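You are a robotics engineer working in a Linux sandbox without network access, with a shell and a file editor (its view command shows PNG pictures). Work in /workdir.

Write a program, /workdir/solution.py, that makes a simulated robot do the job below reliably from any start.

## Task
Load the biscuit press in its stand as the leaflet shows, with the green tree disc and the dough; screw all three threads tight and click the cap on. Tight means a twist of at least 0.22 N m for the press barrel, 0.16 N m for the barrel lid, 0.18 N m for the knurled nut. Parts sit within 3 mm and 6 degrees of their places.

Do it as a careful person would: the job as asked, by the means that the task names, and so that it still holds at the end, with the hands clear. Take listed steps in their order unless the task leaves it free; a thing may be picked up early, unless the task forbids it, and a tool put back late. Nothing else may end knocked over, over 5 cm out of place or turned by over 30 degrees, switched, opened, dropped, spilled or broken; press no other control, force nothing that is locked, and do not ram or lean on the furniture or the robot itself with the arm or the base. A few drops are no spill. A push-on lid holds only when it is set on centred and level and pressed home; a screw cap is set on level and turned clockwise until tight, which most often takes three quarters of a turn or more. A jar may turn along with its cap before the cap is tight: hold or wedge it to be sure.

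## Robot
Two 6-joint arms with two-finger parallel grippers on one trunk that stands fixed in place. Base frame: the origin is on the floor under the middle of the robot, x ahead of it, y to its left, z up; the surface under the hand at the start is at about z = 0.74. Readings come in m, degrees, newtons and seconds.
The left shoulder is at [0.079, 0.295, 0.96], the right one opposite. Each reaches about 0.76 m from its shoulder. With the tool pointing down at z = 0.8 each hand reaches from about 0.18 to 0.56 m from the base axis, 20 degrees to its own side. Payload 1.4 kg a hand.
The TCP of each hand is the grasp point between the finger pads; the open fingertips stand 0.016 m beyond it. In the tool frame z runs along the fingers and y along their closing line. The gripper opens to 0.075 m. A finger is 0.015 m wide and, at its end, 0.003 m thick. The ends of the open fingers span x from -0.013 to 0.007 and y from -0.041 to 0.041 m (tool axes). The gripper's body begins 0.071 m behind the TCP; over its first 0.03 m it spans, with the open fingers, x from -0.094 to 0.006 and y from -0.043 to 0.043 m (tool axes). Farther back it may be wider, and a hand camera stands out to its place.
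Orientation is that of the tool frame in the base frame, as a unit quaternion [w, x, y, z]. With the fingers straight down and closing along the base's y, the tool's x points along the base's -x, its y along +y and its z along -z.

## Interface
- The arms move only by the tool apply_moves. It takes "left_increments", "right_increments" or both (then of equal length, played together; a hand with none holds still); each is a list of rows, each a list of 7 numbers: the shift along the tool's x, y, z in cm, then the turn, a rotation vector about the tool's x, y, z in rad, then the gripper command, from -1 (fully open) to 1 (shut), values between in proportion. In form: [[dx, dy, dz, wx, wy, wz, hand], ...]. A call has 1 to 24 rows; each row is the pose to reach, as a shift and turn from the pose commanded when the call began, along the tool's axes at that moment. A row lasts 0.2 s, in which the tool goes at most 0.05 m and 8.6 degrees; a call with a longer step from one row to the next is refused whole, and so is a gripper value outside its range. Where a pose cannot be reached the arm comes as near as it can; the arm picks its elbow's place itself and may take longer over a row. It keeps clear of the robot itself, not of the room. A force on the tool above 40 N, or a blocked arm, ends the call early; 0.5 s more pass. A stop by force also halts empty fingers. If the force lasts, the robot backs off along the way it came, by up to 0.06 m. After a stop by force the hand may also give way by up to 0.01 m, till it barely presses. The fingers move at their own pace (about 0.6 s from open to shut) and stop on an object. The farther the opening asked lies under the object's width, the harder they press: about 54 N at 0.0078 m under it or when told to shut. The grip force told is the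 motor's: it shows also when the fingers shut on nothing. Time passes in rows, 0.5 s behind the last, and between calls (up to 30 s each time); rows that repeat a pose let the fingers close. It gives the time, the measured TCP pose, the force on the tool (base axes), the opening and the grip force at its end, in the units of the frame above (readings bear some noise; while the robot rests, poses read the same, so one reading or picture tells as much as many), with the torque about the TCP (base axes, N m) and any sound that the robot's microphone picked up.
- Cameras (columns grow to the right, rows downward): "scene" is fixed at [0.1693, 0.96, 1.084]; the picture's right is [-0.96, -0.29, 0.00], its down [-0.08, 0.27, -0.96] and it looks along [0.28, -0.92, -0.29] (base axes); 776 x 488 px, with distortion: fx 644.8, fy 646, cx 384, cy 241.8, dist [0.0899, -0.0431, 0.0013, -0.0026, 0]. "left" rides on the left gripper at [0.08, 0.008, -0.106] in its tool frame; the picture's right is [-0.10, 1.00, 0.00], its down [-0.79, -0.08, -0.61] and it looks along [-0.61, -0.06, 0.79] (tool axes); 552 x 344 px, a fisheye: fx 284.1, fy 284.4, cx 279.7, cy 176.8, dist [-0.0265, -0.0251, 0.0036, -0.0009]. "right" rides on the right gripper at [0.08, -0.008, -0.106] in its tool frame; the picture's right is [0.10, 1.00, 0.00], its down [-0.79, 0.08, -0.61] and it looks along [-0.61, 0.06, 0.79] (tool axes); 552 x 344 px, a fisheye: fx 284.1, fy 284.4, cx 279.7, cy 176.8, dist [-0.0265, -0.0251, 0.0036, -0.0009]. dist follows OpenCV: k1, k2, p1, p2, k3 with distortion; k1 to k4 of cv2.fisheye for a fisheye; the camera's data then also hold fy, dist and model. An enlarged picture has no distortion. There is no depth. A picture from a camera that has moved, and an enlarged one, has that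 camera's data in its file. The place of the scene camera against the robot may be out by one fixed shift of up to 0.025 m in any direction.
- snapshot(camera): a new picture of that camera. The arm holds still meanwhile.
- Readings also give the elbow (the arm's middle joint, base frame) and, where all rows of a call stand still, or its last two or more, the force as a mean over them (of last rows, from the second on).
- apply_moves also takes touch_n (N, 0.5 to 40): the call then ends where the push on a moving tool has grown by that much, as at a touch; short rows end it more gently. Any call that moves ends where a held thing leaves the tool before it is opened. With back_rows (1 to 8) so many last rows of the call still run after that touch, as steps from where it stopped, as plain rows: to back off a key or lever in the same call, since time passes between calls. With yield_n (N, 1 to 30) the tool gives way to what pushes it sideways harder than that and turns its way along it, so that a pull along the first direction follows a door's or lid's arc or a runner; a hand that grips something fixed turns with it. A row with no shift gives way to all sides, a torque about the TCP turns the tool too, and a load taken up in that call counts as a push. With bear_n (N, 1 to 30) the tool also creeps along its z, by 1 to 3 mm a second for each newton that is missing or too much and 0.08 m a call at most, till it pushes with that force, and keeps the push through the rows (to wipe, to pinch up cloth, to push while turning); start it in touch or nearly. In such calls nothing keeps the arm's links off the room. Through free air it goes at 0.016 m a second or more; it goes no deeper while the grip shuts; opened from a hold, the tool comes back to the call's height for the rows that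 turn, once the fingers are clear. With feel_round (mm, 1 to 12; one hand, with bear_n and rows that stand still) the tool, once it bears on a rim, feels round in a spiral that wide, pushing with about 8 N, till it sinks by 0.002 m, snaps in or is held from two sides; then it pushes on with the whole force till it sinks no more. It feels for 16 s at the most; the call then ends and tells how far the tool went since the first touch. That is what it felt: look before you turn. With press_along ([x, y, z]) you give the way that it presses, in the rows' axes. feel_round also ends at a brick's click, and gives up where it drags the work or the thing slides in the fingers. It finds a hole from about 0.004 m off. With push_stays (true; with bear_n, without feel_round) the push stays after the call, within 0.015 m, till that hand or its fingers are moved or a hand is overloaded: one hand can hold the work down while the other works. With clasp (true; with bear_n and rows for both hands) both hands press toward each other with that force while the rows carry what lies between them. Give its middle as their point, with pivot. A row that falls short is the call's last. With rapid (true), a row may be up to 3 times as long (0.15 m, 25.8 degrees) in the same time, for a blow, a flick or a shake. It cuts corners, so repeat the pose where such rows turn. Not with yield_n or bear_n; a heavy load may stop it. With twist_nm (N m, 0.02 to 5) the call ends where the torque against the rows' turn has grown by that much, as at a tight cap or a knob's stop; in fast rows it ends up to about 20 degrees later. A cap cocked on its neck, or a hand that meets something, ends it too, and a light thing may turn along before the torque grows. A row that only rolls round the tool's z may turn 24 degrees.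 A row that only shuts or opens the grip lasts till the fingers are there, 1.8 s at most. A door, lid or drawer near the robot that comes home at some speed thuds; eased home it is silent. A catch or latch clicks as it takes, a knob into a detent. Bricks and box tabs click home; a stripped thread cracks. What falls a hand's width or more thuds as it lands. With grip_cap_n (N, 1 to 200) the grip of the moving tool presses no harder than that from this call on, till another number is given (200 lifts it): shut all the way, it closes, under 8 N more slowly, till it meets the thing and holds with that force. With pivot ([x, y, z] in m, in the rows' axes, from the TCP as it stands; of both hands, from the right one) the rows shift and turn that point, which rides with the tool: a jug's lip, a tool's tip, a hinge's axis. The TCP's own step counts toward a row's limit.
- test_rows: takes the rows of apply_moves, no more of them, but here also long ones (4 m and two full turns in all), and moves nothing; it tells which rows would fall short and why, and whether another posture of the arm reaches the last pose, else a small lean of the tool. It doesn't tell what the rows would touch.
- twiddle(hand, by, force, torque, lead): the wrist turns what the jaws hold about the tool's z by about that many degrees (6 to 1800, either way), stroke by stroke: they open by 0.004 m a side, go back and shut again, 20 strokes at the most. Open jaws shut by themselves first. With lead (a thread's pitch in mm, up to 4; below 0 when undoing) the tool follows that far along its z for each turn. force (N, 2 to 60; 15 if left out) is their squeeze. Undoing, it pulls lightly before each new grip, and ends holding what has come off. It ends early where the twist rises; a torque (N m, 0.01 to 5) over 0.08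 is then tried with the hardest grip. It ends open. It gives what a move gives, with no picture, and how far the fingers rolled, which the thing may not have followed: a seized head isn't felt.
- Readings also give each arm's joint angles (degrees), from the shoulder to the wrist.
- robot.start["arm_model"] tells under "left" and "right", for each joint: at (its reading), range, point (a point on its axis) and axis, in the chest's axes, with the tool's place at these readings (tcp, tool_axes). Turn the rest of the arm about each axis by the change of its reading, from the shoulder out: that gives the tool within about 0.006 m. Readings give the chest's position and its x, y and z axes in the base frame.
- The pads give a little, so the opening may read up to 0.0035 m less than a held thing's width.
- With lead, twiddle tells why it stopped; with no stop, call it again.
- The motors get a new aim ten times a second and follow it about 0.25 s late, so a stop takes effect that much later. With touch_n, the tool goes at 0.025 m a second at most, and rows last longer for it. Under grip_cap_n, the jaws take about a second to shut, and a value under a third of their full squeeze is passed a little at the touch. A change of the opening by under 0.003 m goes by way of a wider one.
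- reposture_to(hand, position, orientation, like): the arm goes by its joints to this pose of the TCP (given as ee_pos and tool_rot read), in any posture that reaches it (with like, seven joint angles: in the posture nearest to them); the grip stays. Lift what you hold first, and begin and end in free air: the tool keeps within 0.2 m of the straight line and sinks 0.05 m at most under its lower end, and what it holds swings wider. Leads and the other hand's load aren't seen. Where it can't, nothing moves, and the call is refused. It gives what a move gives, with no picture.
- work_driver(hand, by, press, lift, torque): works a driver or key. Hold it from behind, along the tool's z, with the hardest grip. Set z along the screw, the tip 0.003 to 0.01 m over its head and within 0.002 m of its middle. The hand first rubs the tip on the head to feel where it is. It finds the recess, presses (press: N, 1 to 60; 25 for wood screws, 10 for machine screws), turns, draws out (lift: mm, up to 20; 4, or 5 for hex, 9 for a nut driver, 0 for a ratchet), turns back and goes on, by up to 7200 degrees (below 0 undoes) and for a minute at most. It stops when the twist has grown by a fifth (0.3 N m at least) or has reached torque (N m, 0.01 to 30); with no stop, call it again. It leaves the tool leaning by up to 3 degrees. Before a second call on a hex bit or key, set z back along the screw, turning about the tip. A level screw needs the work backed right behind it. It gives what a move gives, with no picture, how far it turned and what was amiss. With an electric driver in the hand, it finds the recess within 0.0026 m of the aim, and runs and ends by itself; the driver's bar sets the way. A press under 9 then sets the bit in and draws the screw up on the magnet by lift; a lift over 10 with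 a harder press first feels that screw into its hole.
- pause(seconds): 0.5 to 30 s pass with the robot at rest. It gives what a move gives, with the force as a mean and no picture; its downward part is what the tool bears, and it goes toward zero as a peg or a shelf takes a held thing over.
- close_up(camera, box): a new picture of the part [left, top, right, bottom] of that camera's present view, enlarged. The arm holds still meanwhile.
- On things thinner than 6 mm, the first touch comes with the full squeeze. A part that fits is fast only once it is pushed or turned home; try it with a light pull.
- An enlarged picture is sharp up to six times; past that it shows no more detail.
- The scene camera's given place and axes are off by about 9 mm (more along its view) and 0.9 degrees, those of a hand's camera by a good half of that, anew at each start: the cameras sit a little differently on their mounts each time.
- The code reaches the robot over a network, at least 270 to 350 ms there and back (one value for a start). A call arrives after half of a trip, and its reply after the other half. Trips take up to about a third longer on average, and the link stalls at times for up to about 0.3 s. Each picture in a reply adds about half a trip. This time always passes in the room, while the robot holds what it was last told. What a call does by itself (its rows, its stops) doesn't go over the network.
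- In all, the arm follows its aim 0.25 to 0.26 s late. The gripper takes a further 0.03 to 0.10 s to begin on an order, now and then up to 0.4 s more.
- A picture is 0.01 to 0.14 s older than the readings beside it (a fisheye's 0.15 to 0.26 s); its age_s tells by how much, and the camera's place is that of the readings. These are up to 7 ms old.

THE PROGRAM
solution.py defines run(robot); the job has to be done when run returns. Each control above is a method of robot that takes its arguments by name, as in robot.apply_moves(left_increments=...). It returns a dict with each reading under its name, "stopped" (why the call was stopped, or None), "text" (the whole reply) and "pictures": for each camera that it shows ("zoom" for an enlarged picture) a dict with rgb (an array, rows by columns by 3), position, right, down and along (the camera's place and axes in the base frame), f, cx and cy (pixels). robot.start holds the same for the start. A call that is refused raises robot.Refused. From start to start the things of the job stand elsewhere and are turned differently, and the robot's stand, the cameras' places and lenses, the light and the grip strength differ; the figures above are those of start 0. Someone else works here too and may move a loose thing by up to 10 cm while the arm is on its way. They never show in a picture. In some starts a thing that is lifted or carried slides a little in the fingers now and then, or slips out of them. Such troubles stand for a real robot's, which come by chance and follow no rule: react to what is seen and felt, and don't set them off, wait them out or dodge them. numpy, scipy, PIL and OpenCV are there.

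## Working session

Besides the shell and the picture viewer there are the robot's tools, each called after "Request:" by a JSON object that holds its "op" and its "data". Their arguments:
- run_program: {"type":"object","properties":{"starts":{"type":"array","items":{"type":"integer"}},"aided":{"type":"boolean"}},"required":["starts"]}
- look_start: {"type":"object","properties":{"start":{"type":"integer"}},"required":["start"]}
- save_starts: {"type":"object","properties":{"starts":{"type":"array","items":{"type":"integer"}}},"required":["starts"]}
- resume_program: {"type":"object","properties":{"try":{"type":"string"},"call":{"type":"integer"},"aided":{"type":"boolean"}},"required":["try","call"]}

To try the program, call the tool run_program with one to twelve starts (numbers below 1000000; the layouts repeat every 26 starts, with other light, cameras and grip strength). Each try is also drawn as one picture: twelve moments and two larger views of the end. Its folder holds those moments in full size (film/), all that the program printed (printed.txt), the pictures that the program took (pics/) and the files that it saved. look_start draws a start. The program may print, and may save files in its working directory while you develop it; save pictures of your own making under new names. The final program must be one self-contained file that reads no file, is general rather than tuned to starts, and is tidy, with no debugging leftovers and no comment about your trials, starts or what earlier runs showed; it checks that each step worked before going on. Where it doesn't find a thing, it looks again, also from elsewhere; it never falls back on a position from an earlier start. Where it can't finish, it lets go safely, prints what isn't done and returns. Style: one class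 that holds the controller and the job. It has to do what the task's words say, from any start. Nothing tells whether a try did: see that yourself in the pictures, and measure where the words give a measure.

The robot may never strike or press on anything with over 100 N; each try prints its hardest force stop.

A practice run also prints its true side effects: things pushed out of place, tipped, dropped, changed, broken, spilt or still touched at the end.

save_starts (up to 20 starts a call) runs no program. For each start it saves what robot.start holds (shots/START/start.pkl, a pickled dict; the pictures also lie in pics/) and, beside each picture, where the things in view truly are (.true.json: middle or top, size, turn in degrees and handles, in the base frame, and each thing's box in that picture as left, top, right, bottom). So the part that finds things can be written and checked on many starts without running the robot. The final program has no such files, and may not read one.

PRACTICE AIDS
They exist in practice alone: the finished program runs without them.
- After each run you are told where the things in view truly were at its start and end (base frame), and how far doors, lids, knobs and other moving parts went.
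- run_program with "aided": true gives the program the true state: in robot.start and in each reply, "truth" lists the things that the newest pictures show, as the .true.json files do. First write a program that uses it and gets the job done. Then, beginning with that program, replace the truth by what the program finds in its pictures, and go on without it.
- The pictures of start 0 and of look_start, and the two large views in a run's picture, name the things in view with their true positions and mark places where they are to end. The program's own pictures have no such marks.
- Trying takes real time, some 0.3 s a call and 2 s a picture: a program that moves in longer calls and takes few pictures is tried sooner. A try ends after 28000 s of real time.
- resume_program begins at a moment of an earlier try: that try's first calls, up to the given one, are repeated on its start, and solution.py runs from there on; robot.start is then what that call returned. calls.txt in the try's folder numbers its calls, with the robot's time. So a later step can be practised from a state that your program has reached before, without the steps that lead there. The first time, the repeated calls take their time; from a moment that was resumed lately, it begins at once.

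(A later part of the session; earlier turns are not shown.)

```bash
cd /workdir; cat src/j_job.py
```

```text
    # ------------------------------------------------------------------- putting parts in place

    def watch(self, hand, point, elevation=25):
        """Sets a hand's camera to see a point from the side while the other hand works there."""
        views = self.viewpoints(hand, point, [0.3, 0.36, 0.42, 0.48], [8, 18, 28, 40, 55], self.mounted())
        working = heading(self.pose(OTHER[hand])[:, Z])
        cost = (np.cos(views.azimuth - working) ** 2 + np.abs(views.elevation - elevation * DEG) + views.blocked
                + 4 * np.abs(views.distance - 0.37) + self.random.uniform(0, 0.2, len(views.joints)))
        return any(self.travel(hand, views.joints[k]) for k in np.argsort(cost)[:3])

    def height(self, name):
        return self.pose(name)[Z, 3] - self.pose("stand")[Z, 3]

    def above(self, gate, height, name):
        """The pose of a held part on the axis of a gate, this high above the table. It is upright, but where
        there is room and the arm would be stretched, it tips a little."""
        axis, stand, hold = self.pose(gate.guide), self.pose("stand"), self.value[name]
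        point = apply(axis, [0, 0, (height - self.height(gate.guide)) / axis[Z, Z]])
        room = height > gate.mouth + 0.02 or (name in ("bar", "nut") and gate.guide == "plunger")
        tools = (shift(*point) @ turn(Z, heading(stand[:, X]) + PARTS[name].yaw) @ inv(hold)
                 @ PAD @ turn(Y, -np.arange(9 if room else 1) * DEG) @ inv(PAD))
        return tools[np.minimum(self.joints_for(self.parent[name], tools)[:, 2], 48 * DEG).argmax()] @ hold

    def inspect(self, name, guide, hands):
        """Looks at a part and its guide, and counts the cameras that saw both. The clearer view goes first."""
        shots = [self.snap(hand, self.pose(name)[:3, 3], 0.09) for hand in hands]
        for shot in shots:
            shot.guided = any([self.observe(shot, other) for other in dict.fromkeys(["stand", guide])])
        shots.sort(key=lambda shot: -self.match(shot, name).score)
        return sum(self.observe(shot, name) and shot.guided for shot in shots)

    def lowest(self, name):
        """How low a held part may go before the fingertips come near the rim of what takes it."""
        tips = apply(inv(self.value[name]), np.array([[FINGER_FRONT, 0, FINGER[-1, 0]]]) * MM)
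        rim = PARTS[name].gates[0]
        return 0 if rim.guide == "plunger" else rim.mouth + {"dough": 4, "disc": 0}.get(name, 2) * MM - tips[0, Z]

    def align(self, name, gate, aside):
        """Lines a held part up just above a gate, but for an offset."""
        hand, rounds = self.parent[name], 0
        # Seen along the fingers, the squeezed dough is out of shape.
        cameras = [OTHER[hand]] if name == "dough" else [hand, OTHER[hand]]
        for tried in range(8):
            if self.inspect(name, gate.guide, cameras) < (1 if tried else len(cameras)):
                self.loosen(name, SLIDE)
                self.loosen("stand", doubts(15, 0, 0, 4) * (tried - rounds))
                self.watch(OTHER[hand], self.pose(name)[:3, 3])
                self.look(OTHER[hand], ["stand"], self.middle("stand"), 0.17)
                continue
            goal = shift(*aside, 0) @ self.above(gate, max(gate.mouth + 3 * MM, self.lowest(name)), name)
            if self.off(name, goal) < (1 + 0.2 * rounds) * MM or rounds > 3:
                return
            if not self.settle(hand, name, goal):
                self.glide(hand, rise(8 * MM) @ self.pose(hand), 4 * MM)
                self.loosen(name, 2 * SLIDE)
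                continue
            rounds += 1
        raise RuntimeError(f"the {name} was not seen over its place")

    def lower(self, name, gate):
        """Lowers a held part through a gate, bit by bit, rubbing round where it catches; true if it ends
        deep enough and on the axis."""
        hand, end = self.parent[name], max(gate.end, self.lowest(name))
        hold = inv(self.above(gate, self.height(name), name)) @ self.pose(hand)
        angles, radii = np.arange(14) * np.pi / 4, np.r_[0, 0.5, [1] * 10, 0.5, 0]
        for height in steps(self.height(name), end, 0.012):
            if not self.glide(hand, self.above(gate, height, name) @ hold, 4 * MM):
                return False
            if self.height(name) > height + 2.5 * MM:
                rub = shift(*1.4 * MM * radii * [np.cos(angles), np.sin(angles)], -MM)
                tool = self.above(gate, self.height(name), name) @ hold
                self.drive(hand, self.joints_for(hand, rub @ tool), push=1.2 * radii)
            if self.height(name) > height + 3 * MM:
                return False
        if name == "disc":
            # Let go off the middle, it would tip on the ring's chamfer and jam.
            self.inspect(name, gate.guide, HANDS)
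        return self.off(name, self.above(gate, end, name), 0) < {"disc": 1.8, "dough": 4}.get(name, 2.8) * MM

    def insert(self, name):
        hand, gates = self.parent[name], PARTS[name].gates
        self.go(hand, self.above(gates[0], gates[0].mouth + 0.025, name) @ inv(self.value[name]))
        self.watch(OTHER[hand], self.pose(name)[:3, 3] - [0, 0, 0.02])
        self.loosen(name, SLIDE)
        self.snapped = False
        for gate in gates:
            for tried in range(4):
                self.align(name, gate, self.random.normal(0, 0.4 * MM * tried, 2))
                if self.lower(name, gate):
                    break
                self.glide(hand, rise(gate.mouth + 9 * MM - self.height(name)) @ self.pose(hand), 6 * MM)
                self.loosen(name, SLIDE / 2)
                self.loosen((hand, "play"), np.full(6, BACKLASH))
            else:
                raise RuntimeError(f"the {name} catches on the {gate.guide}")

    # ------------------------------------------------------------------------ making parts fast

    def orbit(self, hand, tool, angles, lead=0):
        """Joint readings that swing the tool from a pose round the press, sinking with a thread."""
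        axis = shift(*self.pose("stand")[:3, 3])
        return self.joints_for(hand, rise(angles / TURN * lead) @ axis @ turn(Z, angles) @ inv(axis) @ tool)

    def swung(self, work):
        return wrap(heading(self.pose(work.hand)[:, Y]) - heading(work.tool[:, Y]))

    def twist(self, hand):
        """The torque that resists a clockwise turn round the press."""
        lever = (self.pose(hand) - self.pose("stand"))[:3, 3]
        return self.reply[hand + "_ft_torque"][Z] + np.cross(lever, self.reply[hand + "_force"])[Z]

    def swing_room(self, work):
        """The least and the greatest angle by which the tool can swing round the press."""
        hand, angles = work.hand, np.arange(-100, 101, 5) * DEG
        joints = self.orbit(hand, work.tool, angles)
        gaps = self.gaps(hand, joints, work.width + 0.014, self.obstacles(hand, self.mounted()[1:], 0.02)).min(-1)
        shut = angles[(joint_room(joints) < 3 * DEG) | (gaps < 0.012) | (np.abs(np.cos(joints[:, 4])) > 0.72)]
        free = (angles > shut[shut < 0].max(initial=-np.pi)) & (angles < shut[shut > 0].min(initial=np.pi))
        free &= joints[:, 2] > min(STRETCHED, joints[free, 2].max() - 14 * DEG)
        return angles[free].min(), angles[free].max()

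    def screw(self, name):
        """Screws a part tight that is held on the start of its thread."""
        hand, spec = self.parent[name], PARTS[name]
        tool, start = self.pose(hand), spec.gates[-1].end
        work = Record(name=name, hand=hand, tool=tool, azimuth=heading(tool[:, Z]), pitch=np.pi - lean(tool),
                      grip=spec.grip + MM, width=spec.width, idle=[0.1], left=(start - spec.seat) / spec.lead * TURN)
        self.assume(name, rise(start), doubts(0.7, 0.7, 1), "stand")
        self.stroke(work, self.swing_room(work)[0])
        if name == "lid":
            work.pitch, work.grip, work.width = 59 * DEG, -MM, 54.7 * MM  # its neck would slip, its rim does not
        if name == "nut":
            self.clamp(work, "bar")
        else:
            self.run_down(work)

    def run_down(self, work, spare=-np.inf):
        """Turns a part clockwise, stroke by stroke, until it is tight or only a spare angle is left to turn."""
        name, push, down, misses = work.name, 5, False, 0
        for stroke in range(40):
            if work.left < spare:
                return
            grip = grip_pose(work.azimuth, work.pitch, self.height(name) + work.grip)
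            work.tool = shift(*self.pose("stand")[:3, 3]) @ grip
            if stroke % 3 == 0 and np.ptp(self.swing_room(work)) < 40 * DEG:
                self.watch(OTHER[work.hand], self.middle(name))
            end, start = self.swing_room(work)
            held = self.regrip(work, min(start, (start + end) / 2 + 15 * DEG) if down or misses % 2 else start)
            misses += not held
            if not (held and down):
                free = held and self.stroke(work, end)
                if not free or stroke % 2 == 0:
                    self.look(OTHER[work.hand], ["stand", name], self.middle("barrel"), 0.115)
                down = held and not free and self.height(name) < PARTS[name].seat + 1.5 * MM
            if down and self.swung(work) - end > min(24 * DEG, (start - end) / 2):
                if self.tighten(work, end, push):
                    return
                push, down = push + 2, False
            if push > 13 or misses > 3:
                break
        raise RuntimeError(f"the {name} does not come tight")

    def regrip(self, work, angle):
        """Lets go of a part on the press, swings to an angle a little higher up and grips it again. False if
        the fingers catch the wider part under it or the narrower one above; the next grip makes up for that."""
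        hand = work.hand
        self.set_jaws(hand, work.width + 0.014)
        start = self.swung(work)
        swing = eased(np.r_[start, steps(start, angle, 7.3 * DEG)][:, None])[:, 0]
        heights = np.r_[2, 6, [9] * len(swing), 7.5, 5, 3, 1.4, 0.4, 0] * MM
        heights[:2] = np.maximum(heights[:2], (self.pose(hand) - work.tool)[Z, 3])
        path = self.orbit(hand, rise(heights) @ work.tool, np.r_[start, start, swing, [angle] * 6])
        self.drive(hand, path, 0.4)
        self.settle(hand, hand, self.true_frames(hand, path[-1])[6], (1.3 if work.left < LAST_STROKE else 3.2) * MM, 1)
        self.set_jaws(hand, 0)
        excess = self.opening(hand) - work.width
        if -5 * MM < excess < MM:
            return True
        work.grip += (self.pose(hand) - work.tool)[Z, 3] + np.copysign(5.5 * MM, excess)
        return False

    def stroke(self, work, end):
        """Turns a part toward an angle with a light push, and slowly where little of its thread is left;
        true if it turned freely, and then the twist is noted as that of idle turning."""
        hand, spec, start = work.hand, PARTS[work.name], self.swung(work)
        most, pace = (np.inf, 4 * DEG) if work.left < LAST_STROKE else (work.left - 45 * DEG, 7.3 * DEG)
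        angles = steps(start, start - np.clip(min(start - end, most), 5 * DEG, 120 * DEG), pace)
        path = self.orbit(hand, rise(-start / TURN * spec.lead) @ work.tool, angles, spec.lead)
        free = self.drive(hand, path, push=np.minimum(1.5 * np.arange(1, len(path) + 1), 3), twist_nm=0.2)
        turned = start - self.swung(work)
        if free:
            work.idle.append(self.twist(hand))
            self.drive(hand, path[[-1, -1]], push=[1, -0.5])
        work.left -= turned
        sunk = min(turned / TURN * spec.lead, self.height(work.name) - spec.seat)
        self.value[work.name] = self.value[work.name] @ rise(-sunk)
        self.loosen(work.name, doubts(0.3, 0.5, 0.5))
        self.loosen("stand", doubts(0.7, 0, 0, 1 if free else 4))
        return free

    def tighten(self, work, end, push):
        """Winds the twist up in small steps, well past that of idle turning; false if the part still turns."""
        hand, start, idle = work.hand, self.swung(work), np.median(work.idle)
        for count, angle in enumerate(steps(start, max(end, start - 24 * DEG), 2.1 * DEG)):
            pushes = np.minimum(push, [2.5 + 5 * count, 5 + 5 * count])
            self.drive(hand, self.orbit(hand, work.tool, angle + np.array([DEG, 0])), push=pushes)
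            if self.twist(hand) > idle + 0.42:
                break
        tight = self.twist(hand) > idle + 0.32
        back = np.linspace(angle, self.swung(work), 4)[[1, 2, 3, 3]]
        self.drive(hand, self.orbit(hand, work.tool, back), push=np.array([1, 0.7, 0.3, -0.1]) * push)
        self.loosen("stand", doubts(1.5, 0, 0, 4))
        return tight

    def clamp(self, work, name):
        """Screws the nut down on a part that has to point the right way, and turns that part right just before
        the last stroke. Later it is too late: turning either of them back would loosen the lid."""
        hand = work.hand
        work.grip += 0.7 * MM
        self.run_down(work, LAST_STROKE)
        self.let_go(hand)
        self.square(name)
        self.park(OTHER[hand])
        self.go(hand, backed_off(work.tool))
        self.watch(OTHER[hand], self.middle(work.name))
        self.glide(hand, rise(0.012) @ work.tool)
        self.look(hand, ["stand", work.name], self.middle(work.name), 0.09)
        self.run_down(work)
        self.let_go(hand)
        if abs(self.skew(name)) > 6 * DEG:
            self.faults.append(f"the {name} is clamped askew")

    def skew(self, name):
        """Looks by how much a part has to be turned on its seat."""
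        spec = PARTS[name]
        if not self.sits(name, spec.seat):
            print(f"It cannot be seen which way the {name} points.")
            self.assume(name, rise(spec.seat) @ turn(Z, spec.yaw), doubts(1, 1.5, 1, 5), "stand")
        return wrap(spec.yaw - heading(self.value[name][:, X]), spec.period)

    def square(self, name):
        """Turns a part on its seat until it points the right way."""
        grips = self.grips(name, True)
        for tried in range(4):
            angle, pose = self.skew(name) + NUT_DRAG, self.pose(name)
            if abs(angle) < (2.4 + 0.4 * tried) * DEG:
                return
            cost = self.rate_grips(name, pose, grips, 0) + self.rate_grips(name, pose @ turn(Z, angle), grips, 0)
            plan = self.choose(pose, grips, cost, cost)
            if plan.cost == np.inf:
                return
            try:
                self.grip(name, plan, 2)  # so light a grip slips before the lid can come loose
                self.drive(plan.hand, self.orbit(plan.hand, self.pose(plan.hand), steps(0, angle, 2 * DEG)))
            except RuntimeError as trouble:
                print(f"Trying again: {trouble}.")
            self.withdraw()

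    def steady(self, hand):
        """Grips the rod just above the nut, so that a push on the cap does not squash the dough."""
        azimuth, pitch = grid(np.arange(0, 360, 6) * DEG, np.array([56, 64, 72, 80, 88]) * DEG)
        grips = grip_pose(azimuth, pitch, 0.143)
        tools = self.pose("stand") @ grips
        cost = self.rate(hand, 0.024, self.obstacles(hand, ["plunger", "nut", "lid"]), [tools, tools @ rise(-0.05)])
        if cost.min() == np.inf:
            return False
        self.set_jaws(hand, 0.024)
        if not self.travel(hand, self.joints_for(hand, tools[cost.argmin()] @ rise(-0.05))):
            return False
        self.look(hand, ["plunger", "lid", "nut"], self.middle("nut"), 0.07)
        self.glide(hand, rise(5 * MM) @ self.pose("stand") @ grips[cost.argmin()])
        self.settle(hand, hand, self.pose("stand") @ grips[cost.argmin()])
        self.glide(hand, rise(-6 * MM) @ self.pose("stand") @ grips[cost.argmin()], 3 * MM)
        self.set_jaws(hand, 0)
        return True

    def click(self, name):
        """Presses a part down ever harder until it snaps on."""
        hand = self.parent[name]
        self.steady(OTHER[hand])
        tool = self.pose(hand)
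        for push in range(3, 22, 3):
            tool[Z, 3] = self.pose(hand)[Z, 3]
            self.drive(hand, self.joints_for(hand, np.array([tool] * 3)), push=push - np.arange(3)[::-1])
            if self.snapped:
                break
        self.drive(hand, self.joints_for(hand, np.array([tool] * 3)), push=np.linspace(push, 0, 4)[1:])
        if not self.snapped:
            raise RuntimeError(f"the {name} did not click")

    # ---------------------------------------------------------------------- the steps of the job

    def sits(self, name, height):
        """Whether a part is seen on the press at this height. If not, it counts as loose again."""
        place = rise(height) @ turn(Z, PARTS[name].yaw)
        middle = apply(self.pose("stand") @ place, [0, 0, HEIGHT[name] / 2])
        for tried in range(3):
            for hand in HANDS if tried else ():
                self.watch(hand, middle, 25 + 20 * (height < 0.02))
            doubt = doubts(0.8, 1.5, 1.5, 3) * (1 + tried)
            self.assume(name, place, doubt, "stand")
            shots = [self.snap(hand, middle, 0.1) for hand in HANDS]
            for shot, other in product(shots, [other for other in self.mounted() if other != name]):
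                self.observe(shot, other)
            if name in MISHAPS:
                self.assume_best(name, [place, *MISHAPS[name]], doubt, shots)
            seen = any([self.observe(shot, name) for shot in shots])
            miss = np.abs(as_step(inv(place) @ self.value[name]))
            if seen and (miss < doubts(4, 2.7, 5, 181)).all():
                return True
        self.attach(name, None, doubts(1, 1, 1))
        if not seen:
            self.forget(name)
        return False

    def assume_best(self, name, places, doubt, shots):
        """Puts a part at that one of some places on the stand which best fits the shots."""
        scores = []
        for place in places:
            self.assume(name, place, doubts(1.5, 1, 3), "stand")
            scores.append(sum(self.match(shot, name).score for shot in shots))
        self.assume(name, places[np.argmax(scores)], doubt, "stand")

    def mount(self, name):
        """One attempt to bring a part to its place and make it fast."""
        spec = PARTS[name]
        self.fetch(name)
        self.insert(name)
        if spec.lead:
            self.screw(name)
        if name == "cap":
            self.click(name)
        self.attach(name, "stand", doubts(1, 1.5, 1))
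        self.withdraw()
        if not self.sits(name, spec.seat):
            if not spec.lead and name != "cap":
                raise RuntimeError(f"the {name} has not settled in its place")
            print(f"The {name} was felt to be fast, but it is not seen in its place.")
            self.assume(name, rise(spec.seat), doubts(1, 1.5, 1), "stand")
        if name == "bar":
            self.square(name)

    def withdraw(self):
        """Brings both hands away from the work, the upper one first; a part that is held stays in the hand."""
        for hand in sorted(HANDS, key=lambda side: -self.pose(side)[Z, 3]):
            if self.held(hand):
                self.lift(self.held(hand)[0], 0)
            elif self.arms[hand].jaw > -1:
                self.let_go(hand)

    def take_stock(self, name):
        """Finds how a part lies that was lost over the press, and frees it if it has jammed; true if it fell
        into its place and needs no more work."""
        spec = PARTS[name]
        for _ in range(3):
            if name not in self.known or not self.on_press(name):
                break
            if name not in self.things and self.sits(name, spec.gates[-1].end if spec.lead else spec.seat):
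                if not spec.lead and name != "cap":
                    return True
                self.attach(name, None, doubts(1, 1, 1))
            if name != "disc" or name not in self.things or lean(self.pose(name)) < 8 * DEG:
                break
            self.drag(name, self.plan_unjam())
        return False

    def step(self, name):
        """Mounts a part, starting over from wherever it is after a mishap."""
        self.missed = []
        for tried in range(8):
            try:
                if tried:
                    self.retire()
                if not self.take_stock(name):
                    self.mount(name)
                return
            except (RuntimeError, ValueError, self.robot.Refused) as trouble:
                if name in self.mounted():
                    raise
                print(f"Trying again: {trouble}.")
        raise RuntimeError(f"the {name} could not be put in its place")

    def retire(self):
        """Sets down whatever is still held and brings both hands clear."""
        self.withdraw()
        for hand in sorted(HANDS, key=self.held):
            self.put_aside(hand)
            self.park(hand)

    def load(self):
        undone = list(PARTS)
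        try:
            self.survey()
            while undone:
                self.step(undone[0])
                undone.pop(0)
        except Exception as trouble:
            self.faults.append(f"{trouble}, so that {', '.join(undone)} could not be mounted")
        try:
            self.retire()
        except Exception as trouble:
            self.faults.append(f"{trouble}, so that the hands are not clear")
        if self.faults:
            print(f"Not done: {'; '.join(self.faults)}.")
        else:
            print("The press is loaded, its three threads are tight and the cap has clicked on.")


def run(robot):
    PressLoader(robot).load()
```

```bash
cd /workdir; cat e9.py; cat src/dev.py | head -120; grep -n "regrip missed" -B14 -A22 runs/058_start402/log.txt | cut -c1-200
```

```text
def experiment(d):
    n = int(os.getcwd().split('start')[-1]) if 'start' in os.getcwd() else 1; rng = np.random.default_rng(n); spec = PARTS['bar']; yaw = spec.yaw; insert, skew, run_down, regrip = d.insert, d.skew, d.run_down, d.regrip
    def inserted(_, name):
        if False: spec.yaw = yaw + rng.choice([-1, 1]) * rng.uniform(8, 30) * DEG; print('XX off by', round((spec.yaw - yaw) / DEG))
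        try: insert(name)
        finally: spec.yaw = yaw
    def skewed(_, name):
        a = skew(name); print('XX skew %.1f' % (a / DEG), [d.robot.truth[k]['yaw'] for k in ('stand', 'barrel', 'lid', 'bar', 'nut') if k in d.robot.truth]); return a
    def ran(_, work, *a):
        if work.name == 'nut' and not a and n % 3 == 1: work.grip += -7 * MM; print('XX grip wrong', n % 3)
        run_down(work, *a)
    def regripped(_, work, a):
        ok = regrip(work, a)
        if not ok: print('XX regrip missed', work.name, d.opening(work.hand), 'pad %.1f' % ((d.pose(work.hand) @ PAD)[2, 3] * 1e3 - 740))
        return ok
    Dev.insert, Dev.skew, Dev.run_down, Dev.regrip = inserted, skewed, ran, regripped; d.load()


# ======================= development only =======================
import sys, time, pickle, traceback, os, glob
np.set_printoptions(suppress=True, linewidth=220, precision=2)
TRUE = {'filling stand': 'stand', 'disc ring': 'ring', 'tree disc': 'disc', 'chilled dough roll': 'dough', 'press plunger': 'plunger',
        'finger bar': 'bar', 'press barrel': 'barrel', 'barrel lid': 'lid', 'knurled nut': 'nut', 'push cap': 'cap', 'heart disc': 'heart',
        'star disc': 'star', 'dough coaster': 'coaster', 'biscuit press leaflet': 'leaflet'}
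U = np.r_[[1e3] * 3, [1 / DEG] * 3]
def true_pose(t):
    n = TRUE[t['name']]
    return shift(*t['centre']) @ turn(Z, t['yaw'] * DEG) @ turn(Y, t['tilt'] * DEG) @ rise(-HEIGHT[n] / 2)

class Spy:
    def __init__(s, robot):
        s.r = robot; s.start = robot.start; s.Refused = robot.Refused; s.n = 0; s.truth = {}; s.rows = []; s.real = 0; s.take(robot.start); s.pics = 0
    def take(s, r):
        for t in r.get('truth') or []:
            if t['name'] in TRUE: s.truth[TRUE[t['name']]] = t
    def __getattr__(s, name):
        def call(**kw):
            t0 = time.time(); r = getattr(s.r, name)(**kw); s.real += time.time() - t0; s.n += 1; s.last = r; s.take(r); s.pics += name == 'close_up'
            extra = [l for l in r['text'].split('\n') if not l.startswith(('left_', 'right_', 'time:', 'chest ', 'stops so far', 'head pan', 'left joints allow', 'right joints allow'))]
            if name not in ('close_up', 'snapshot') and (extra or r['stopped']): print('   #%d' % s.n, name, '|'.join(extra), '' if not r['stopped'] or r['stopped'] in r['text'] else r['stopped'])
            return r
        return call

class Dev(PressLoader):
    verbose = False
    def __init__(self, robot):
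        os.makedirs('d', exist_ok=True)
        if robot.start.get('time', 1) == 0: super().__init__(Spy(robot))
        else: self.robot = Spy(robot); self.restore('/workdir/runs/%s/state_%s.pkl' % RESUME)
    def send(self, hand, aims, **o):
        q0 = self.arms[hand].joints; ok = super().send(hand, aims, **o); a = self.arms[hand]
        self.robot.rows.append(dict(n=self.robot.n, hand=hand, q0=q0, aims=solve_joints(hand, aims), q=a.joints, o=o, by=sys._getframe(2).f_code.co_name, reply={k: v for k, v in self.reply.items() if k not in ('text', 'pictures', 'truth')}))
        if self.verbose:
            print('   #%d' % self.robot.n, hand, len(aims), o, 'p', self.pose(hand)[:3, 3] * 1e3, 'lag', (aims[-1] - self.read_tool(hand))[:3, 3] * 1e3, 'F', self.reply[hand + '_force'], 'M', self.reply[hand + '_ft_torque'], 'w', self.opening(hand), self.reply[hand + '_grip_force'])
        return ok
    def picture(self, hand, box=None):
        n = self.robot.n; T = frames(hand, self.arms[hand].joints)[6]; self.pic = p = super().picture(hand, box); e = as_step(inv(T) @ frames(hand, self.arms[hand].joints)[6]) * U
        if self.robot.n > n + 1: print('   #%d retook %d sway' % (n, self.robot.n - n - 1), e.round(1))
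        return p
    def close_up(self, hand, box):
        shot = super().close_up(hand, box); shot.n = self.robot.n; shot.rgb = self.pic['rgb']; shot.tool = frames(hand, self.arms[hand].joints)[6]; return shot
    def match(self, shot, name, *a, **k):
        fit = super().match(shot, name, *a, **k); self.fit = fit; return fit
    def observe(self, shot, name, *a, **k):
        ok = super().observe(shot, name, *a, **k); f = self.fit; t = self.robot.truth.get(name)
        if not hasattr(shot, 'fits'): print('\n   #%d%s' % (shot.n, shot.hand[0]), end='')
        if f.score: print(' %s%s %.2f' % ('' if ok else 'MISS-', name, f.score) + ('/%.0f/%.1f' % (f.surprise, norm(f.step[:3]) * 1e3) if f.score else ''), end='')
        if not hasattr(shot, 'fits'): shot.fits = {}
        shot.fits[name] = dict(pose=f.pose, ok=ok, score=f.score, pixels=f.line.pixels, w=getattr(f, 'weights', np.zeros(len(f.line.pixels))))
        self.keep(shot)
        return ok
    def keep(self, shot):
        if not os.path.exists('d/%04d.png' % shot.n): cv2.imwrite('d/%04d.png' % shot.n, shot.rgb[..., ::-1])
        pickle.dump(dict(hand=shot.hand, tool=shot.tool, focal=shot.focal, centre=shot.centre, fits=getattr(shot, 'fits', {}), camera=self.pose((shot.hand, 'camera')),
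                         poses={n: self.pose(n) for n in self.things + list(HANDS)}, parent={n: self.parent[n] for n in self.things}, opening={h: self.opening(h) for h in HANDS}, truth=dict(self.robot.truth)), open('d/%04d.pkl' % shot.n, 'wb'))
    def overview(self, hand):
        v = super().overview(hand); n = self.robot.n; cv2.imwrite('d/w%04d.png' % n, self.robot.last['pictures'][hand]['rgb'][..., ::-1])
        pickle.dump(dict(hand=hand, tag='survey', lens={k: x for k, x in v.lens.items() if k != 'rgb'}, camera=v.camera, poses={k: self.pose(k) for k in HANDS}, joints={k: self.arms[k].joints for k in HANDS}, truth=dict(self.robot.truth)), open('d/w%04d.pkl' % n, 'wb'))
        print('   #%d wide %s' % (n, hand), *self.missing()); return v
    def pick(self, name, p):
        print('PICK', name, p.hand, 'cost %.1f pitch %.0f' % (p.cost, 180 - lean(p.put) / DEG), 'at', self.pose(name)[:3, 3] * 1e3, 'tilt %.0f' % (lean(self.pose(name)) / DEG), '' if p.target is None else 'VIA %s' % p.target[:2, 3])
        super().pick(name, p); print('   width', self.opening(p.hand), self.reply[p.hand + '_grip_force']); self.plan_used = p
    def drag(self, name, p):
        print('DRAG', name, p.hand, 'cost %.1f pitch %.0f elbow %.0f' % (getattr(p, 'cost', 0), 180 - lean(self.pose(name) @ p.touch) / DEG, getattr(p, 'elbow', 0) / DEG), 'at', self.pose(name)[:3, 3] * 1e3, 'way', p.way[:2, 3] * 1e3); super().drag(name, p)
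    def insert(self, name):
        self.save(name + '_held'); super().insert(name)
    def lower(self, name, gate):
        e = lambda: (self.pose(name) - self.above(gate, gate.end, name))[:3, 3] * 1e3; a = e(); ok = super().lower(name, gate)
        t = self.robot.truth; tr = (np.array(t[name]['centre']) - t['stand']['centre'])[:2] * 1e3 if name in t else ''
        print('LOWER', name, gate.guide, ok, a.round(1), 'true', tr, e().round(1), 'lean %.1f' % (lean(self.pose(name)) / DEG), 'grip', (as_step(inv(PAD) @ self.value[name] @ self.plan_used.put @ PAD) * U).round(1), self.reply[self.parent[name] + '_force']); return ok
    def drive(self, hand, path, *a, **k):
        y = heading(self.pose(hand)[:, Y]); z = self.pose(hand)[2, 3]; ok = super().drive(hand, path, *a, **k)
        if sys._getframe(1).f_code.co_name == 'settle': print(' s%.1f' % (norm((frames(hand, path[-1])[6] - self.read_tool(hand))[:3, 3]) * 1e3), end='')
        if 'push' in k: print('   #%d turn %.0f dz %.1f twist %.2f w %.1f top %.1f' % (self.robot.n, wrap(y - heading(self.pose(hand)[:, Y])) / DEG, (self.pose(hand)[2, 3] - z) * 1e3, self.twist(hand), self.opening(hand) * 1e3, self.height(self.mounted()[-1]) * 1e3), 'pad', ((self.pose(hand) @ PAD - self.pose('stand'))[:3, 3] * 1e3).round(1), self.reply[hand + '_force'])
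        return ok
    def sits(self, name, h):
        ok = super().sits(name, h); show(self, name); ok or print('DOES NOT SIT'); return ok
    def step(self, name):
        self.save(name); super().step(name)
    def save(self, tag):
        print('== checkpoint', tag, 'call', self.robot.n, 'time', self.reply['time'], 'real %.0f' % (time.time() - T0))
        pickle.dump((self.robot.n, {k: v for k, v in vars(self).items() if k not in ('robot', 'fit', 'pic')}), open('state_%s.pkl' % tag, 'wb'))
    def restore(self, path):
        self.robot.n, d = pickle.load(open(path, 'rb')); vars(self).update(d)
        fs = [f for f in sorted(glob.glob(os.path.dirname(path) + '/d/*.pkl')) if int(f[-8:-4]) <= self.robot.n]
        if fs: self.robot.truth = pickle.load(open(fs[-1], 'rb'))['truth']
    def from_truth(self):
        for n, t in self.robot.truth.items():
            if n not in self.things: self.assume(n, true_pose(t), doubts(5, 0.3, 0.1, 3 if n in ('stand', 'ring', 'bar') else .01))

_print = print
def print(*a, **k):
    if 'end' in k or 'file' in k: return _print(*a, **k)
    _print('\n' + ' '.join(map(str, a)), end='', flush=True)
def show(d, name):
    T = inv(d.pose('stand')) @ d.pose(name); t = d.robot.truth
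    print('>>', name, 'foot', (T[:3, 3] * 1e3).round(1), 'lean %.1f yaw %.1f' % (lean(T) / DEG, heading(T[:, X]) / DEG), 'stand', (d.pose('stand')[:2, 3] * 1e3).round(1), '%.1f' % (heading(d.pose('stand')[:, X]) / DEG),
          *(['TRUE', (np.array(t[name]['centre']) - [*t['stand']['centre'][:2], .74 + HEIGHT[name] / 2]) * 1e3, t[name]['yaw'], t[name]['tilt'], t['stand']['centre'][:2], t['stand']['yaw']] if name in t else []))
T0 = time.time()
def run(robot):
    global T0
    T0 = time.time(); out = sys.stdout; sys.stdout = open('log.txt', 'w', buffering=1); d = Dev(robot)
    try: experiment(d)
    except Exception: traceback.print_exc(file=sys.stdout); print(traceback.format_exc()[-500:], file=out)
    pickle.dump(d.robot.rows, open('rows.pkl', 'wb'))
    print('calls', d.robot.n, 'pics', d.robot.pics, 'real %.0f' % (time.time() - T0), 'in calls %.0f' % d.robot.real, getattr(d, 'verdict', ''), file=out); sys.stdout = out

337-   #670 turn -0 dz 0.6 twist -0.00 w 30.4 top 131.2 pad [ -0.5   0.4 145.2] [0.1, 1.7, 0.2]
338-   #671l stand 0.85/1/0.8
339-   #675 turn 85 dz -1.8 twist 0.10 w 30.1 top 130.7 pad [ -1.3  -0.3 144.3] [-2.3, -3.5, 4.4]
340-   #676 turn 0 dz 1.1 twist -0.07 w 30.1 top 130.7 pad [  0.7   0.2 145.4] [0.2, 3.0, 4.0]
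341-   #680 turn 85 dz -2.2 twist 0.14 w 30.3 top 130.3 pad [ -0.3  -0.7 143.9] [-4.9, -5.2, 3.5]
342-   #681 turn 0 dz 0.9 twist 0.00 w 30.3 top 130.3 pad [  0.6  -0.5 144.8] [-0.6, -0.3, -1.2]
343-   #682l stand 0.85/1/0.8 s4.0 s2.6
344-   #688 turn 84 dz -2.0 twist 0.15 w 30.3 top 129.8 pad [ -2.    0.9 138.9] [-3.3, -3.4, 3.1]
345-   #689 turn 0 dz 0.6 twist 0.04 w 30.3 top 129.8 pad [ -1.7   0.4 139.6] [1.8, 3.1, -0.6] s4.9 s3.0
346-   #695 turn 85 dz -1.7 twist 0.06 w 30.7 top 129.3 pad [  0.1   0.8 143. ] [1.7, 2.1, 6.4]
347-   #696 turn 0 dz -0.5 twist -0.00 w 30.7 top 129.3 pad [  1.    0.8 142.5] [-1.1, -0.8, 0.0]
348-   #697l stand 0.86/0/0.6
349-   #701 turn 85 dz -1.3 twist 0.10 w 30.6 top 128.8 pad [ -0.8   0.8 141.1] [-2.4, -3.6, 3.1]
350-   #702 turn 0 dz 0.6 twist -0.00 w 30.6 top 128.8 pad [ -0.1   0.4 141.7] [1.2, 1.8, 0.1] s5.1 s4.6 s2.0
351:XX regrip missed nut 0.0207 pad 143.4
352-   #709l stand 0.80/1/0.9 MISS-nut 0.20/0/0.8 s3.5 s2.9
353-   #715 turn 57 dz -0.3 twist 0.04 w 30.6 top 128.4 pad [  1.7  -0.5 138.9] [-0.8, -2.4, 1.9]
354-   #716 turn 0 dz 1.2 twist 0.02 w 30.6 top 128.4 pad [  1.3  -0.1 140.2] [3.9, 3.5, -0.5]
355-   #720 turn 57 dz -0.4 twist 0.07 w 30.5 top 128.1 pad [ -0.8  -0.1 136.5] [0.9, 0.2, 4.4]
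356-   #721 turn 0 dz 0.4 twist 0.10 w 30.4 top 128.1 pad [ -0.1   0.7 136.9] [-2.7, -2.5, 0.0]
357-   #722l stand 0.82/0/0.4
358-   #726l stand 0.83/0/0.3 MISS-ring 0.32/0/0.7 barrel 0.50/0/0.4 MISS-dough 0.22/1/1.0 lid 0.50/1/0.8 nut 0.73/0/2.0
359-   #727r stand 0.93/0/0.2 barrel 0.64/0/0.1 MISS-dough 0.25/0/0.1 plunger 0.55/1/0.3 lid 0.35/1/1.2 nut 0.73/1/0.6 bar 0.79/2/1.3 bar 0.70/1/0.9
360->> bar foot [  0.1  -0.8 117.9] lean 1.7 yaw 33.3 stand [527.4  46.5] 35.2 TRUE [  1.    0.  118.5] 68.0 0 [0.527, 0.046] 35.0
361-XX skew 56.7 [35.0, 98.0, -57.0, 68.0, -149.0]
362-   #731l MISS-bar 0.28/5/2.4
363-Trying again: the bar is not where it was.
364-   #732l MISS-barrel 0.16/0/0.2 dough 0.80/1/1.6 plunger 0.81/5/1.2 MISS-lid 0.15/1/0.9 MISS-nut 0.25/1/0.5
365-   #733r stand 0.47/1/2.1 MISS-ring 0.28/0/1.2 MISS-barrel 0.22/0/1.2 MISS-dough 0.18/2/1.7 plunger 0.53/2/3.6 MISS-lid 0.14/0/0.5 nut 0.38/0/0.2 bar 0.60/4/3.0 bar 0.52/0/1.6
366->> bar foot [ -0.5  -0.5 120.7] lean 0.8 yaw 33.8 stand [527.1  46.6] 35.2 TRUE [  1.    0.  118.5] 68.0 0 [0.527, 0.046] 35.0
367-XX skew 56.2 [35.0, 98.0, -57.0, 68.0, -149.0]
368-   #735l bar 0.58/10/2.1
369-   #738l bar 0.59/1/1.0 s1.1
370-   #747l barrel 0.79/0/0.7 MISS-dough 0.15/0/0.2 plunger 0.76/2/0.5 lid 0.53/1/0.4 nut 0.72/0/0.5
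371-   #748r stand 0.34/1/0.8 MISS-ring 0.23/0/0.8 MISS-barrel 0.14/0/1.6 MISS-dough 0.22/0/0.3 MISS-plunger 0.12/0/0.4 MISS-lid 0.15/0/1.0 MISS-nut 0.26/0/0.1 bar 0.78/1/1.6 MISS-bar 0.09/1/2.0
372->> bar foot [ -0.2  -0.5 118.1] lean 0.6 yaw 90.5 stand [527.1  46.4] 35.2 TRUE [  1.    0.  118.5] 126.0 0 [0.527, 0.046] 35.0
373-XX skew -0.5 [35.0, 98.0, -56.0, 126.0, -148.0]
```

```bash
cd /workdir; cat src/b_shapes.py; grep -n "grip wrong" -B6 -A40 runs/058_start388/log.txt | cut -c1-200
```

```text
# ----------------------------------------------------------------------- shapes, all given in mm

AROUND = np.arange(48) * TURN / 48


def circle(radius, z):
    return np.c_[radius * np.cos(AROUND), radius * np.sin(AROUND), np.full(len(AROUND), z)]


def hexagon(apothem, z):
    return circle(apothem / np.cos(AROUND % (np.pi / 3) - np.pi / 6), z)


def mirrored(quarter, z):
    half = np.r_[quarter, quarter[::-1] * [-1, 1]]
    return np.c_[np.r_[half, -half], np.full(2 * len(half), z)]


def arc(x, y, radius, first, last, count):
    angles = np.linspace(first, last, count)
    return np.c_[x + radius * np.cos(angles), y + radius * np.sin(angles)]


def oblong(half_x, half_y, corner, z):
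    return mirrored(arc(half_x - corner, half_y - corner, corner, 0, np.pi / 2, 12), z)


def bar_outline(inset, z):
    end = arc(46, 1.9, 9 - inset, 0, np.pi / 2, 6)
    return mirrored(np.r_[end, arc(0, 0, 18.9 - inset, np.arcsin((10.9 - inset) / (18.9 - inset)), 1.48, 6)], z)


def loft(rings, creases=(), opaque=True):
    """A mesh through the rings. Its edges show as outlines, at sharp corners and at the creases."""
    points = np.array(rings) * MM
    count, size = points.shape[:2]
    points = points.reshape(-1, 3)
    here = np.arange(count * size).reshape(count, size)
    ahead = np.roll(here, -1, 1)
    normals = np.cross(points[ahead[1:]] - points[here[:-1]], points[here[1:]] - points[ahead[:-1]])
    normals /= norm(normals, axis=2, keepdims=True) + 1e-15
    level = np.abs(normals[..., Z]).min(1) > 0.9999
    normals[level] = np.sign(normals[level].sum(1, keepdims=True)) * [0, 0, 1]
    one = np.r_[normals[:-1], np.roll(normals, 1, 1)].reshape(-1, 3)
    other = np.r_[normals[1:], normals].reshape(-1, 3)
    sharp = (one * other).sum(1) < 0.6
    sharp[:(count - 2) * size] = np.repeat(np.isin(np.arange(1, count - 1), creases), size)
    edges = np.c_[np.r_[here[1:-1], here[:-1]].ravel(), np.r_[ahead[1:-1], here[1:]].ravel()]
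    faces = np.c_[np.r_[here[:-1], here[:-1]].ravel(), np.r_[ahead[:-1], ahead[1:]].ravel(),
                  np.r_[ahead[1:], here[1:]].ravel()]
    return Record(edges=points[edges], one=one, other=other, sharp=sharp, faces=points[faces if opaque else faces[:0]],
                  tint=[])


def lathe(profile, creases=(), opaque=True):
    return loft([circle(radius, z) for radius, z in profile], creases, opaque)


def puck(radius, height, bevel):
    return lathe([(0, 0), (radius - bevel, 0), (radius, bevel), (radius, height - bevel), (radius - bevel, height),
                  (0, height)])


def tapered_box(sections):
    """A mesh through rectangles, each given as (x0, x1, y0, y1, z)."""
    rings = [np.array([[x1, y0, z], [x1, y1, z], [x0, y1, z], [x0, y0, z]]) for x0, x1, y0, y1, z in sections]
    return loft([np.tile(rings[0].mean(0), (4, 1)), *rings, np.tile(rings[-1].mean(0), (4, 1))])


def joined(*meshes):
    return Record(**{key: np.concatenate([vars(mesh)[key] for mesh in meshes]) for key in vars(meshes[0])})


def tinted(mesh, tint, credit):
    """A mesh whose faces have a colour: these weighted sums of its red, green and blue are positive. Where
    the colour shows, a fit's score is multiplied by the credit."""
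    return Record(**{**vars(mesh), "tint": tint, "credit": credit})


def fingers_mesh(opening):
    half = opening / MM / 2
    return joined(*(tapered_box([(back, FINGER_FRONT, *sorted([side * (half + inner), side * (half + outer)]), z)
                                 for z, back, inner, outer in FINGER]) for side in (-1, 1)))


PALM = tapered_box([(-94, 6, -43, 43, -100), (-94, 6, -70, 70, -58)])
DISC = puck(22.5, 5, 0.6)
BAND = lathe([(22.1, 70.4), (22.85, 70.4), (22.85, 77.1), (22.1, 77.1)], creases=(1, 2))
TUBE = lathe([(20, 0), (22.4, 0), (22.1, 90), (20.9, 90), (20.9, 80)], creases=(2, 3), opaque=False)
MESHES = {
    "stand": loft([circle(0, 0), oblong(64.7, 64.7, 4.9, 0), oblong(68, 68, 8.2, 3.3), oblong(68, 68, 8.2, 22.1),
                   oblong(67.4, 67.4, 7.6, 23.4), oblong(66.1, 66.1, 6.3, 24), circle(45, 24), hexagon(30.05, 24),
                   hexagon(28.67, 22.2), hexagon(28.67, 14), circle(0, 14)], creases=(7, 8, 9)),
    "ring": loft([circle(19, 3.6), circle(19, 0), hexagon(27.5, 0), hexagon(27.85, 1), hexagon(27.85, 18),
                  circle(24.7, 18), circle(23.4, 16.9), circle(23.4, 3.6), circle(19, 3.6), circle(19, 0)],
                 creases=(4, 5, 6, 8)),
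    "disc": tinted(DISC, [(-1.15, 1, 0), (0, 1, -1)], 1),
    "heart": tinted(DISC, [(1, -1, 0)], 1),
    "star": tinted(DISC, [(1, -0.9, 0)], 1),
    "barrel": tinted(joined(BAND, TUBE), [(1, -1.6, 0)], 1.35),
    "dough": puck(18, 65, 2.7),
    "plunger": lathe([(0, 0), (18.4, 0), (19.4, 1), (19.4, 8), (18.9, 8.5), (4.95, 8.5), (4.95, 133), (3.6, 135),
                      (0, 135)]),
    "lid": lathe([(0, 0), (27.35, 0), (27.35, 12.8), (26.4, 14.7), (8.8, 14.7), (8.8, 34), (7.8, 35), (5.4, 35),
                  (5.4, 15), (0, 15)], creases=(7,)),
    "bar": loft([circle(9.5, 9), circle(9.5, 0), bar_outline(1, 0), bar_outline(0, 1.5), bar_outline(0, 7.5),
                 bar_outline(1, 9), circle(9.5, 9), circle(9.5, 0)], creases=(6,)),
    "nut": lathe([(9.4, 12), (9.4, 0), (15.3, 0), (16.2, 1), (16.2, 11), (15.3, 12), (9.4, 12), (9.4, 0)],
                 creases=(5, 6)),
    "cap": lathe([(0, 0), (11.9, 0), (11.9, 11.9), (17.8, 11.9), (18.9, 14.2), (18.9, 22), (15, 26), (0, 26)]),
    "coaster": puck(44, 6, 1),
}
SOLIDS = {
    "stand": [block(68, 68, 0, 24, 8)], "ring": [post(29, 0, 18)],
    "disc": [post(22.5, 0, 5)], "heart": [post(22.5, 0, 5)], "star": [post(22.5, 0, 5)],
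    "barrel": [post(22.8, 0, 90)], "dough": [post(18, 0, 65)], "plunger": [post(19.4, 0, 9), post(5, 0, 135)],
    "lid": [post(27.4, 0, 15), post(8.8, 0, 35)], "bar": [post(19, 0, 9), block(55, 11, 0, 9, 9)],
    "nut": [post(16.2, 0, 12)], "cap": [post(12, 0, 12), post(19, 12, 26)], "coaster": [post(44, 0, 6)],
    "disc rest": [block(115, 32, 0, 18)], "leaflet": [block(215, 193 - 48 * k, 0, 66 * k + 50) for k in range(4)],
    "left wall": [block(100, 1500, 0, 1000)], "right wall": [block(100, 1500, 0, 1000)],
}
ROBOT_BODY = [(np.eye(4), block(155, 435, 780, 885)), (np.eye(4), post(80, 0, 1600)),
              *((shift(*shoulder(hand)), post(70, -100, 50)) for hand in HANDS)]
HEIGHT = {name: max(solid[3] for solid in solids) for name, solids in SOLIDS.items()}
RADIUS = {name: norm(mesh.edges - [0, 0, HEIGHT[name] / 2], axis=2).max() for name, mesh in MESHES.items()}


353-   #741r nut 0.65/1/2.2
354-   #745l dough 0.74/1/1.8 plunger 0.81/0/0.2 lid 0.70/2/1.0 nut 0.76/1/1.0
355-   #746r plunger 0.84/1/1.4 lid 0.57/0/0.2 nut 0.68/3/2.1 bar 0.54/2/0.8 bar 0.57/1/0.6
356->> bar foot [  0.4  -0.  118.2] lean 1.5 yaw 92.2 stand [634.1  28. ] 32.6 TRUE [  0.    0.  118.5] 125.0 0 [0.634, 0.028] 34.0
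357-XX skew -2.2 [34.0, 144.0, -139.0, 125.0, 157.0]
358-   #751l stand 0.91/1/0.8 nut 0.63/1/0.6
359:XX grip wrong 1 s2.6 s1.1 s1.9
360-XX regrip missed nut 0.0359 pad 134.0
361-   #758r stand 0.76/1/1.2 s2.5
362-   #763 turn 45 dz -0.7 twist 0.07 w 30.5 top 127.9 pad [  0.1   0.4 137. ] [-1.6, -0.4, 2.6]
363-   #764 turn 0 dz 2.2 twist 0.02 w 30.5 top 127.9 pad [  0.7   0.3 139.3] [3.0, -1.9, -0.5] s2.0
364-   #769 apply_moves stopped in row 10 (left hand): the torque grew by the amount asked; the commanded pose is now the measured one 
365-   #769 turn 33 dz 0.4 twist -0.00 w 30.1 top 127.6 pad [  0.3  -1.2 138.9] [0.3, 0.3, 2.1]
366-   #770r stand 0.82/1/0.9 nut 0.72/1/0.9 s5.1 s4.5 s1.1 s0.7
367-   #778 turn 2 dz -1.3 twist 0.13 w 30.7 top 127.6 pad [ -0.2   0.6 138. ] [-1.1, -1.4, 3.7]
368-   #779 turn 2 dz -0.1 twist 0.22 w 30.7 top 127.6 pad [  0.2   0.7 137.9] [-1.5, -0.5, 2.1]
369-   #780 turn 2 dz 0.0 twist 0.26 w 30.7 top 127.6 pad [  0.3   0.8 137.9] [-1.8, 0.0, 2.0]
370-   #781 turn 2 dz 0.1 twist 0.35 w 30.7 top 127.6 pad [  0.4   1.1 138. ] [-2.3, 0.2, 4.7]
371-   #782 turn 2 dz 0.2 twist 0.37 w 30.7 top 127.6 pad [  0.4   1.1 138.2] [0.1, -0.9, 4.2]
372-   #783 turn 2 dz -0.3 twist 0.39 w 30.7 top 127.6 pad [  0.4   1.3 138. ] [-2.1, -1.3, 2.1]
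373-   #784 turn 2 dz -0.5 twist 0.47 w 30.6 top 127.6 pad [  0.5   1.4 137.4] [-2.8, 0.4, 3.8]
374-   #785 turn 2 dz 0.2 twist 0.52 w 30.4 top 127.6 pad [  0.7   1.2 137.6] [1.6, -2.5, 4.1]
375-   #786 turn -0 dz 2.2 twist 0.05 w 30.4 top 127.6 pad [  0.8  -0.6 139.9] [1.5, -0.2, -1.6]
376-   #790l barrel 0.73/0/0.5 dough 0.84/1/0.3 plunger 0.75/0/0.2 lid 0.61/0/0.6 nut 0.80/1/0.7
377-   #791r stand 0.79/1/0.8 ring 0.37/1/0.6 barrel 0.70/1/1.9 dough 0.69/0/0.4 plunger 0.84/1/1.9 lid 0.62/0/0.3 nut 0.74/1/1.5 bar 0.65/1/0.5 bar 0.66/4/1.6
378->> bar foot [  0.5  -0.4 118.2] lean 1.8 yaw 98.1 stand [634.3  27.8] 33.7 TRUE [  0.    0.  118.5] 132.0 0 [0.634, 0.028] 34.0
379-XX skew -8.1 [34.0, 143.0, -140.0, 132.0, 69.0]
380-   #792l barrel 0.59/0/0.4 MISS-dough 0.32/0/0.3 plunger 0.43/3/1.0 MISS-lid 0.32/1/1.2 bar 0.45/5/0.5
381-   #793r stand 0.71/1/0.5 ring 0.40/0/0.5 barrel 0.67/1/1.9 dough 0.68/0/0.4 plunger 0.83/1/1.8 lid 0.58/0/0.3 bar 0.78/1/1.4 nut 0.80/1/1.1 nut 0.70/2/0.8
382->> nut foot [ -0.4  -0.3 127.2] lean 0.2 yaw 0.1 stand [634.3  27.7] 33.7 TRUE [  0.   0. 127.] 69.0 0 [0.634, 0.028] 34.0
383-== checkpoint cap call 793 time 1730.9 real 2105
384-   #796r cap 0.87/1/2.6
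385-   #797 wide right
386-PICK cap left cost 2.5 pitch 54 at [ 385.08 -290.35  739.98] tilt 0 
387-   #801l cap 0.82/0/1.0
388-   #804l cap 0.73/0/0.7 s2.4 s3.1 s3.9 s2.2
389-   width 0.0363 52.7
390-== checkpoint cap_held call 811 time 1798.6 real 2128
391-   #814l plunger 0.76/0/0.8
392-   #815r plunger 0.88/1/2.3 cap 0.77/0/1.8 cap 0.47/1/0.8 s3.7 s1.9
393-   #818l plunger 0.76/0/0.3
394-   #819r plunger 0.86/0/0.7 cap 0.65/2/1.3 cap 0.43/0/0.6 s1.4 s2.6 s1.9 s1.0
395-   #824l plunger 0.76/0/0.6
396-   #825r plunger 0.86/0/0.6 cap 0.72/0/0.6 cap 0.48/0/0.6 s1.6
397-   #827l plunger 0.74/0/0.5
398-   #828r plunger 0.79/1/0.3 cap 0.75/0/0.8 cap 0.49/0/0.6
399-LOWER cap plunger True [ 0.1  0.3 14.6] true [0. 1.] [0.1 1.2 0.2] lean 0.2 grip [ 0.3  0.1  0.8  0.1  0.4 -0.1] [2.6, -0.8, 0.6]
```

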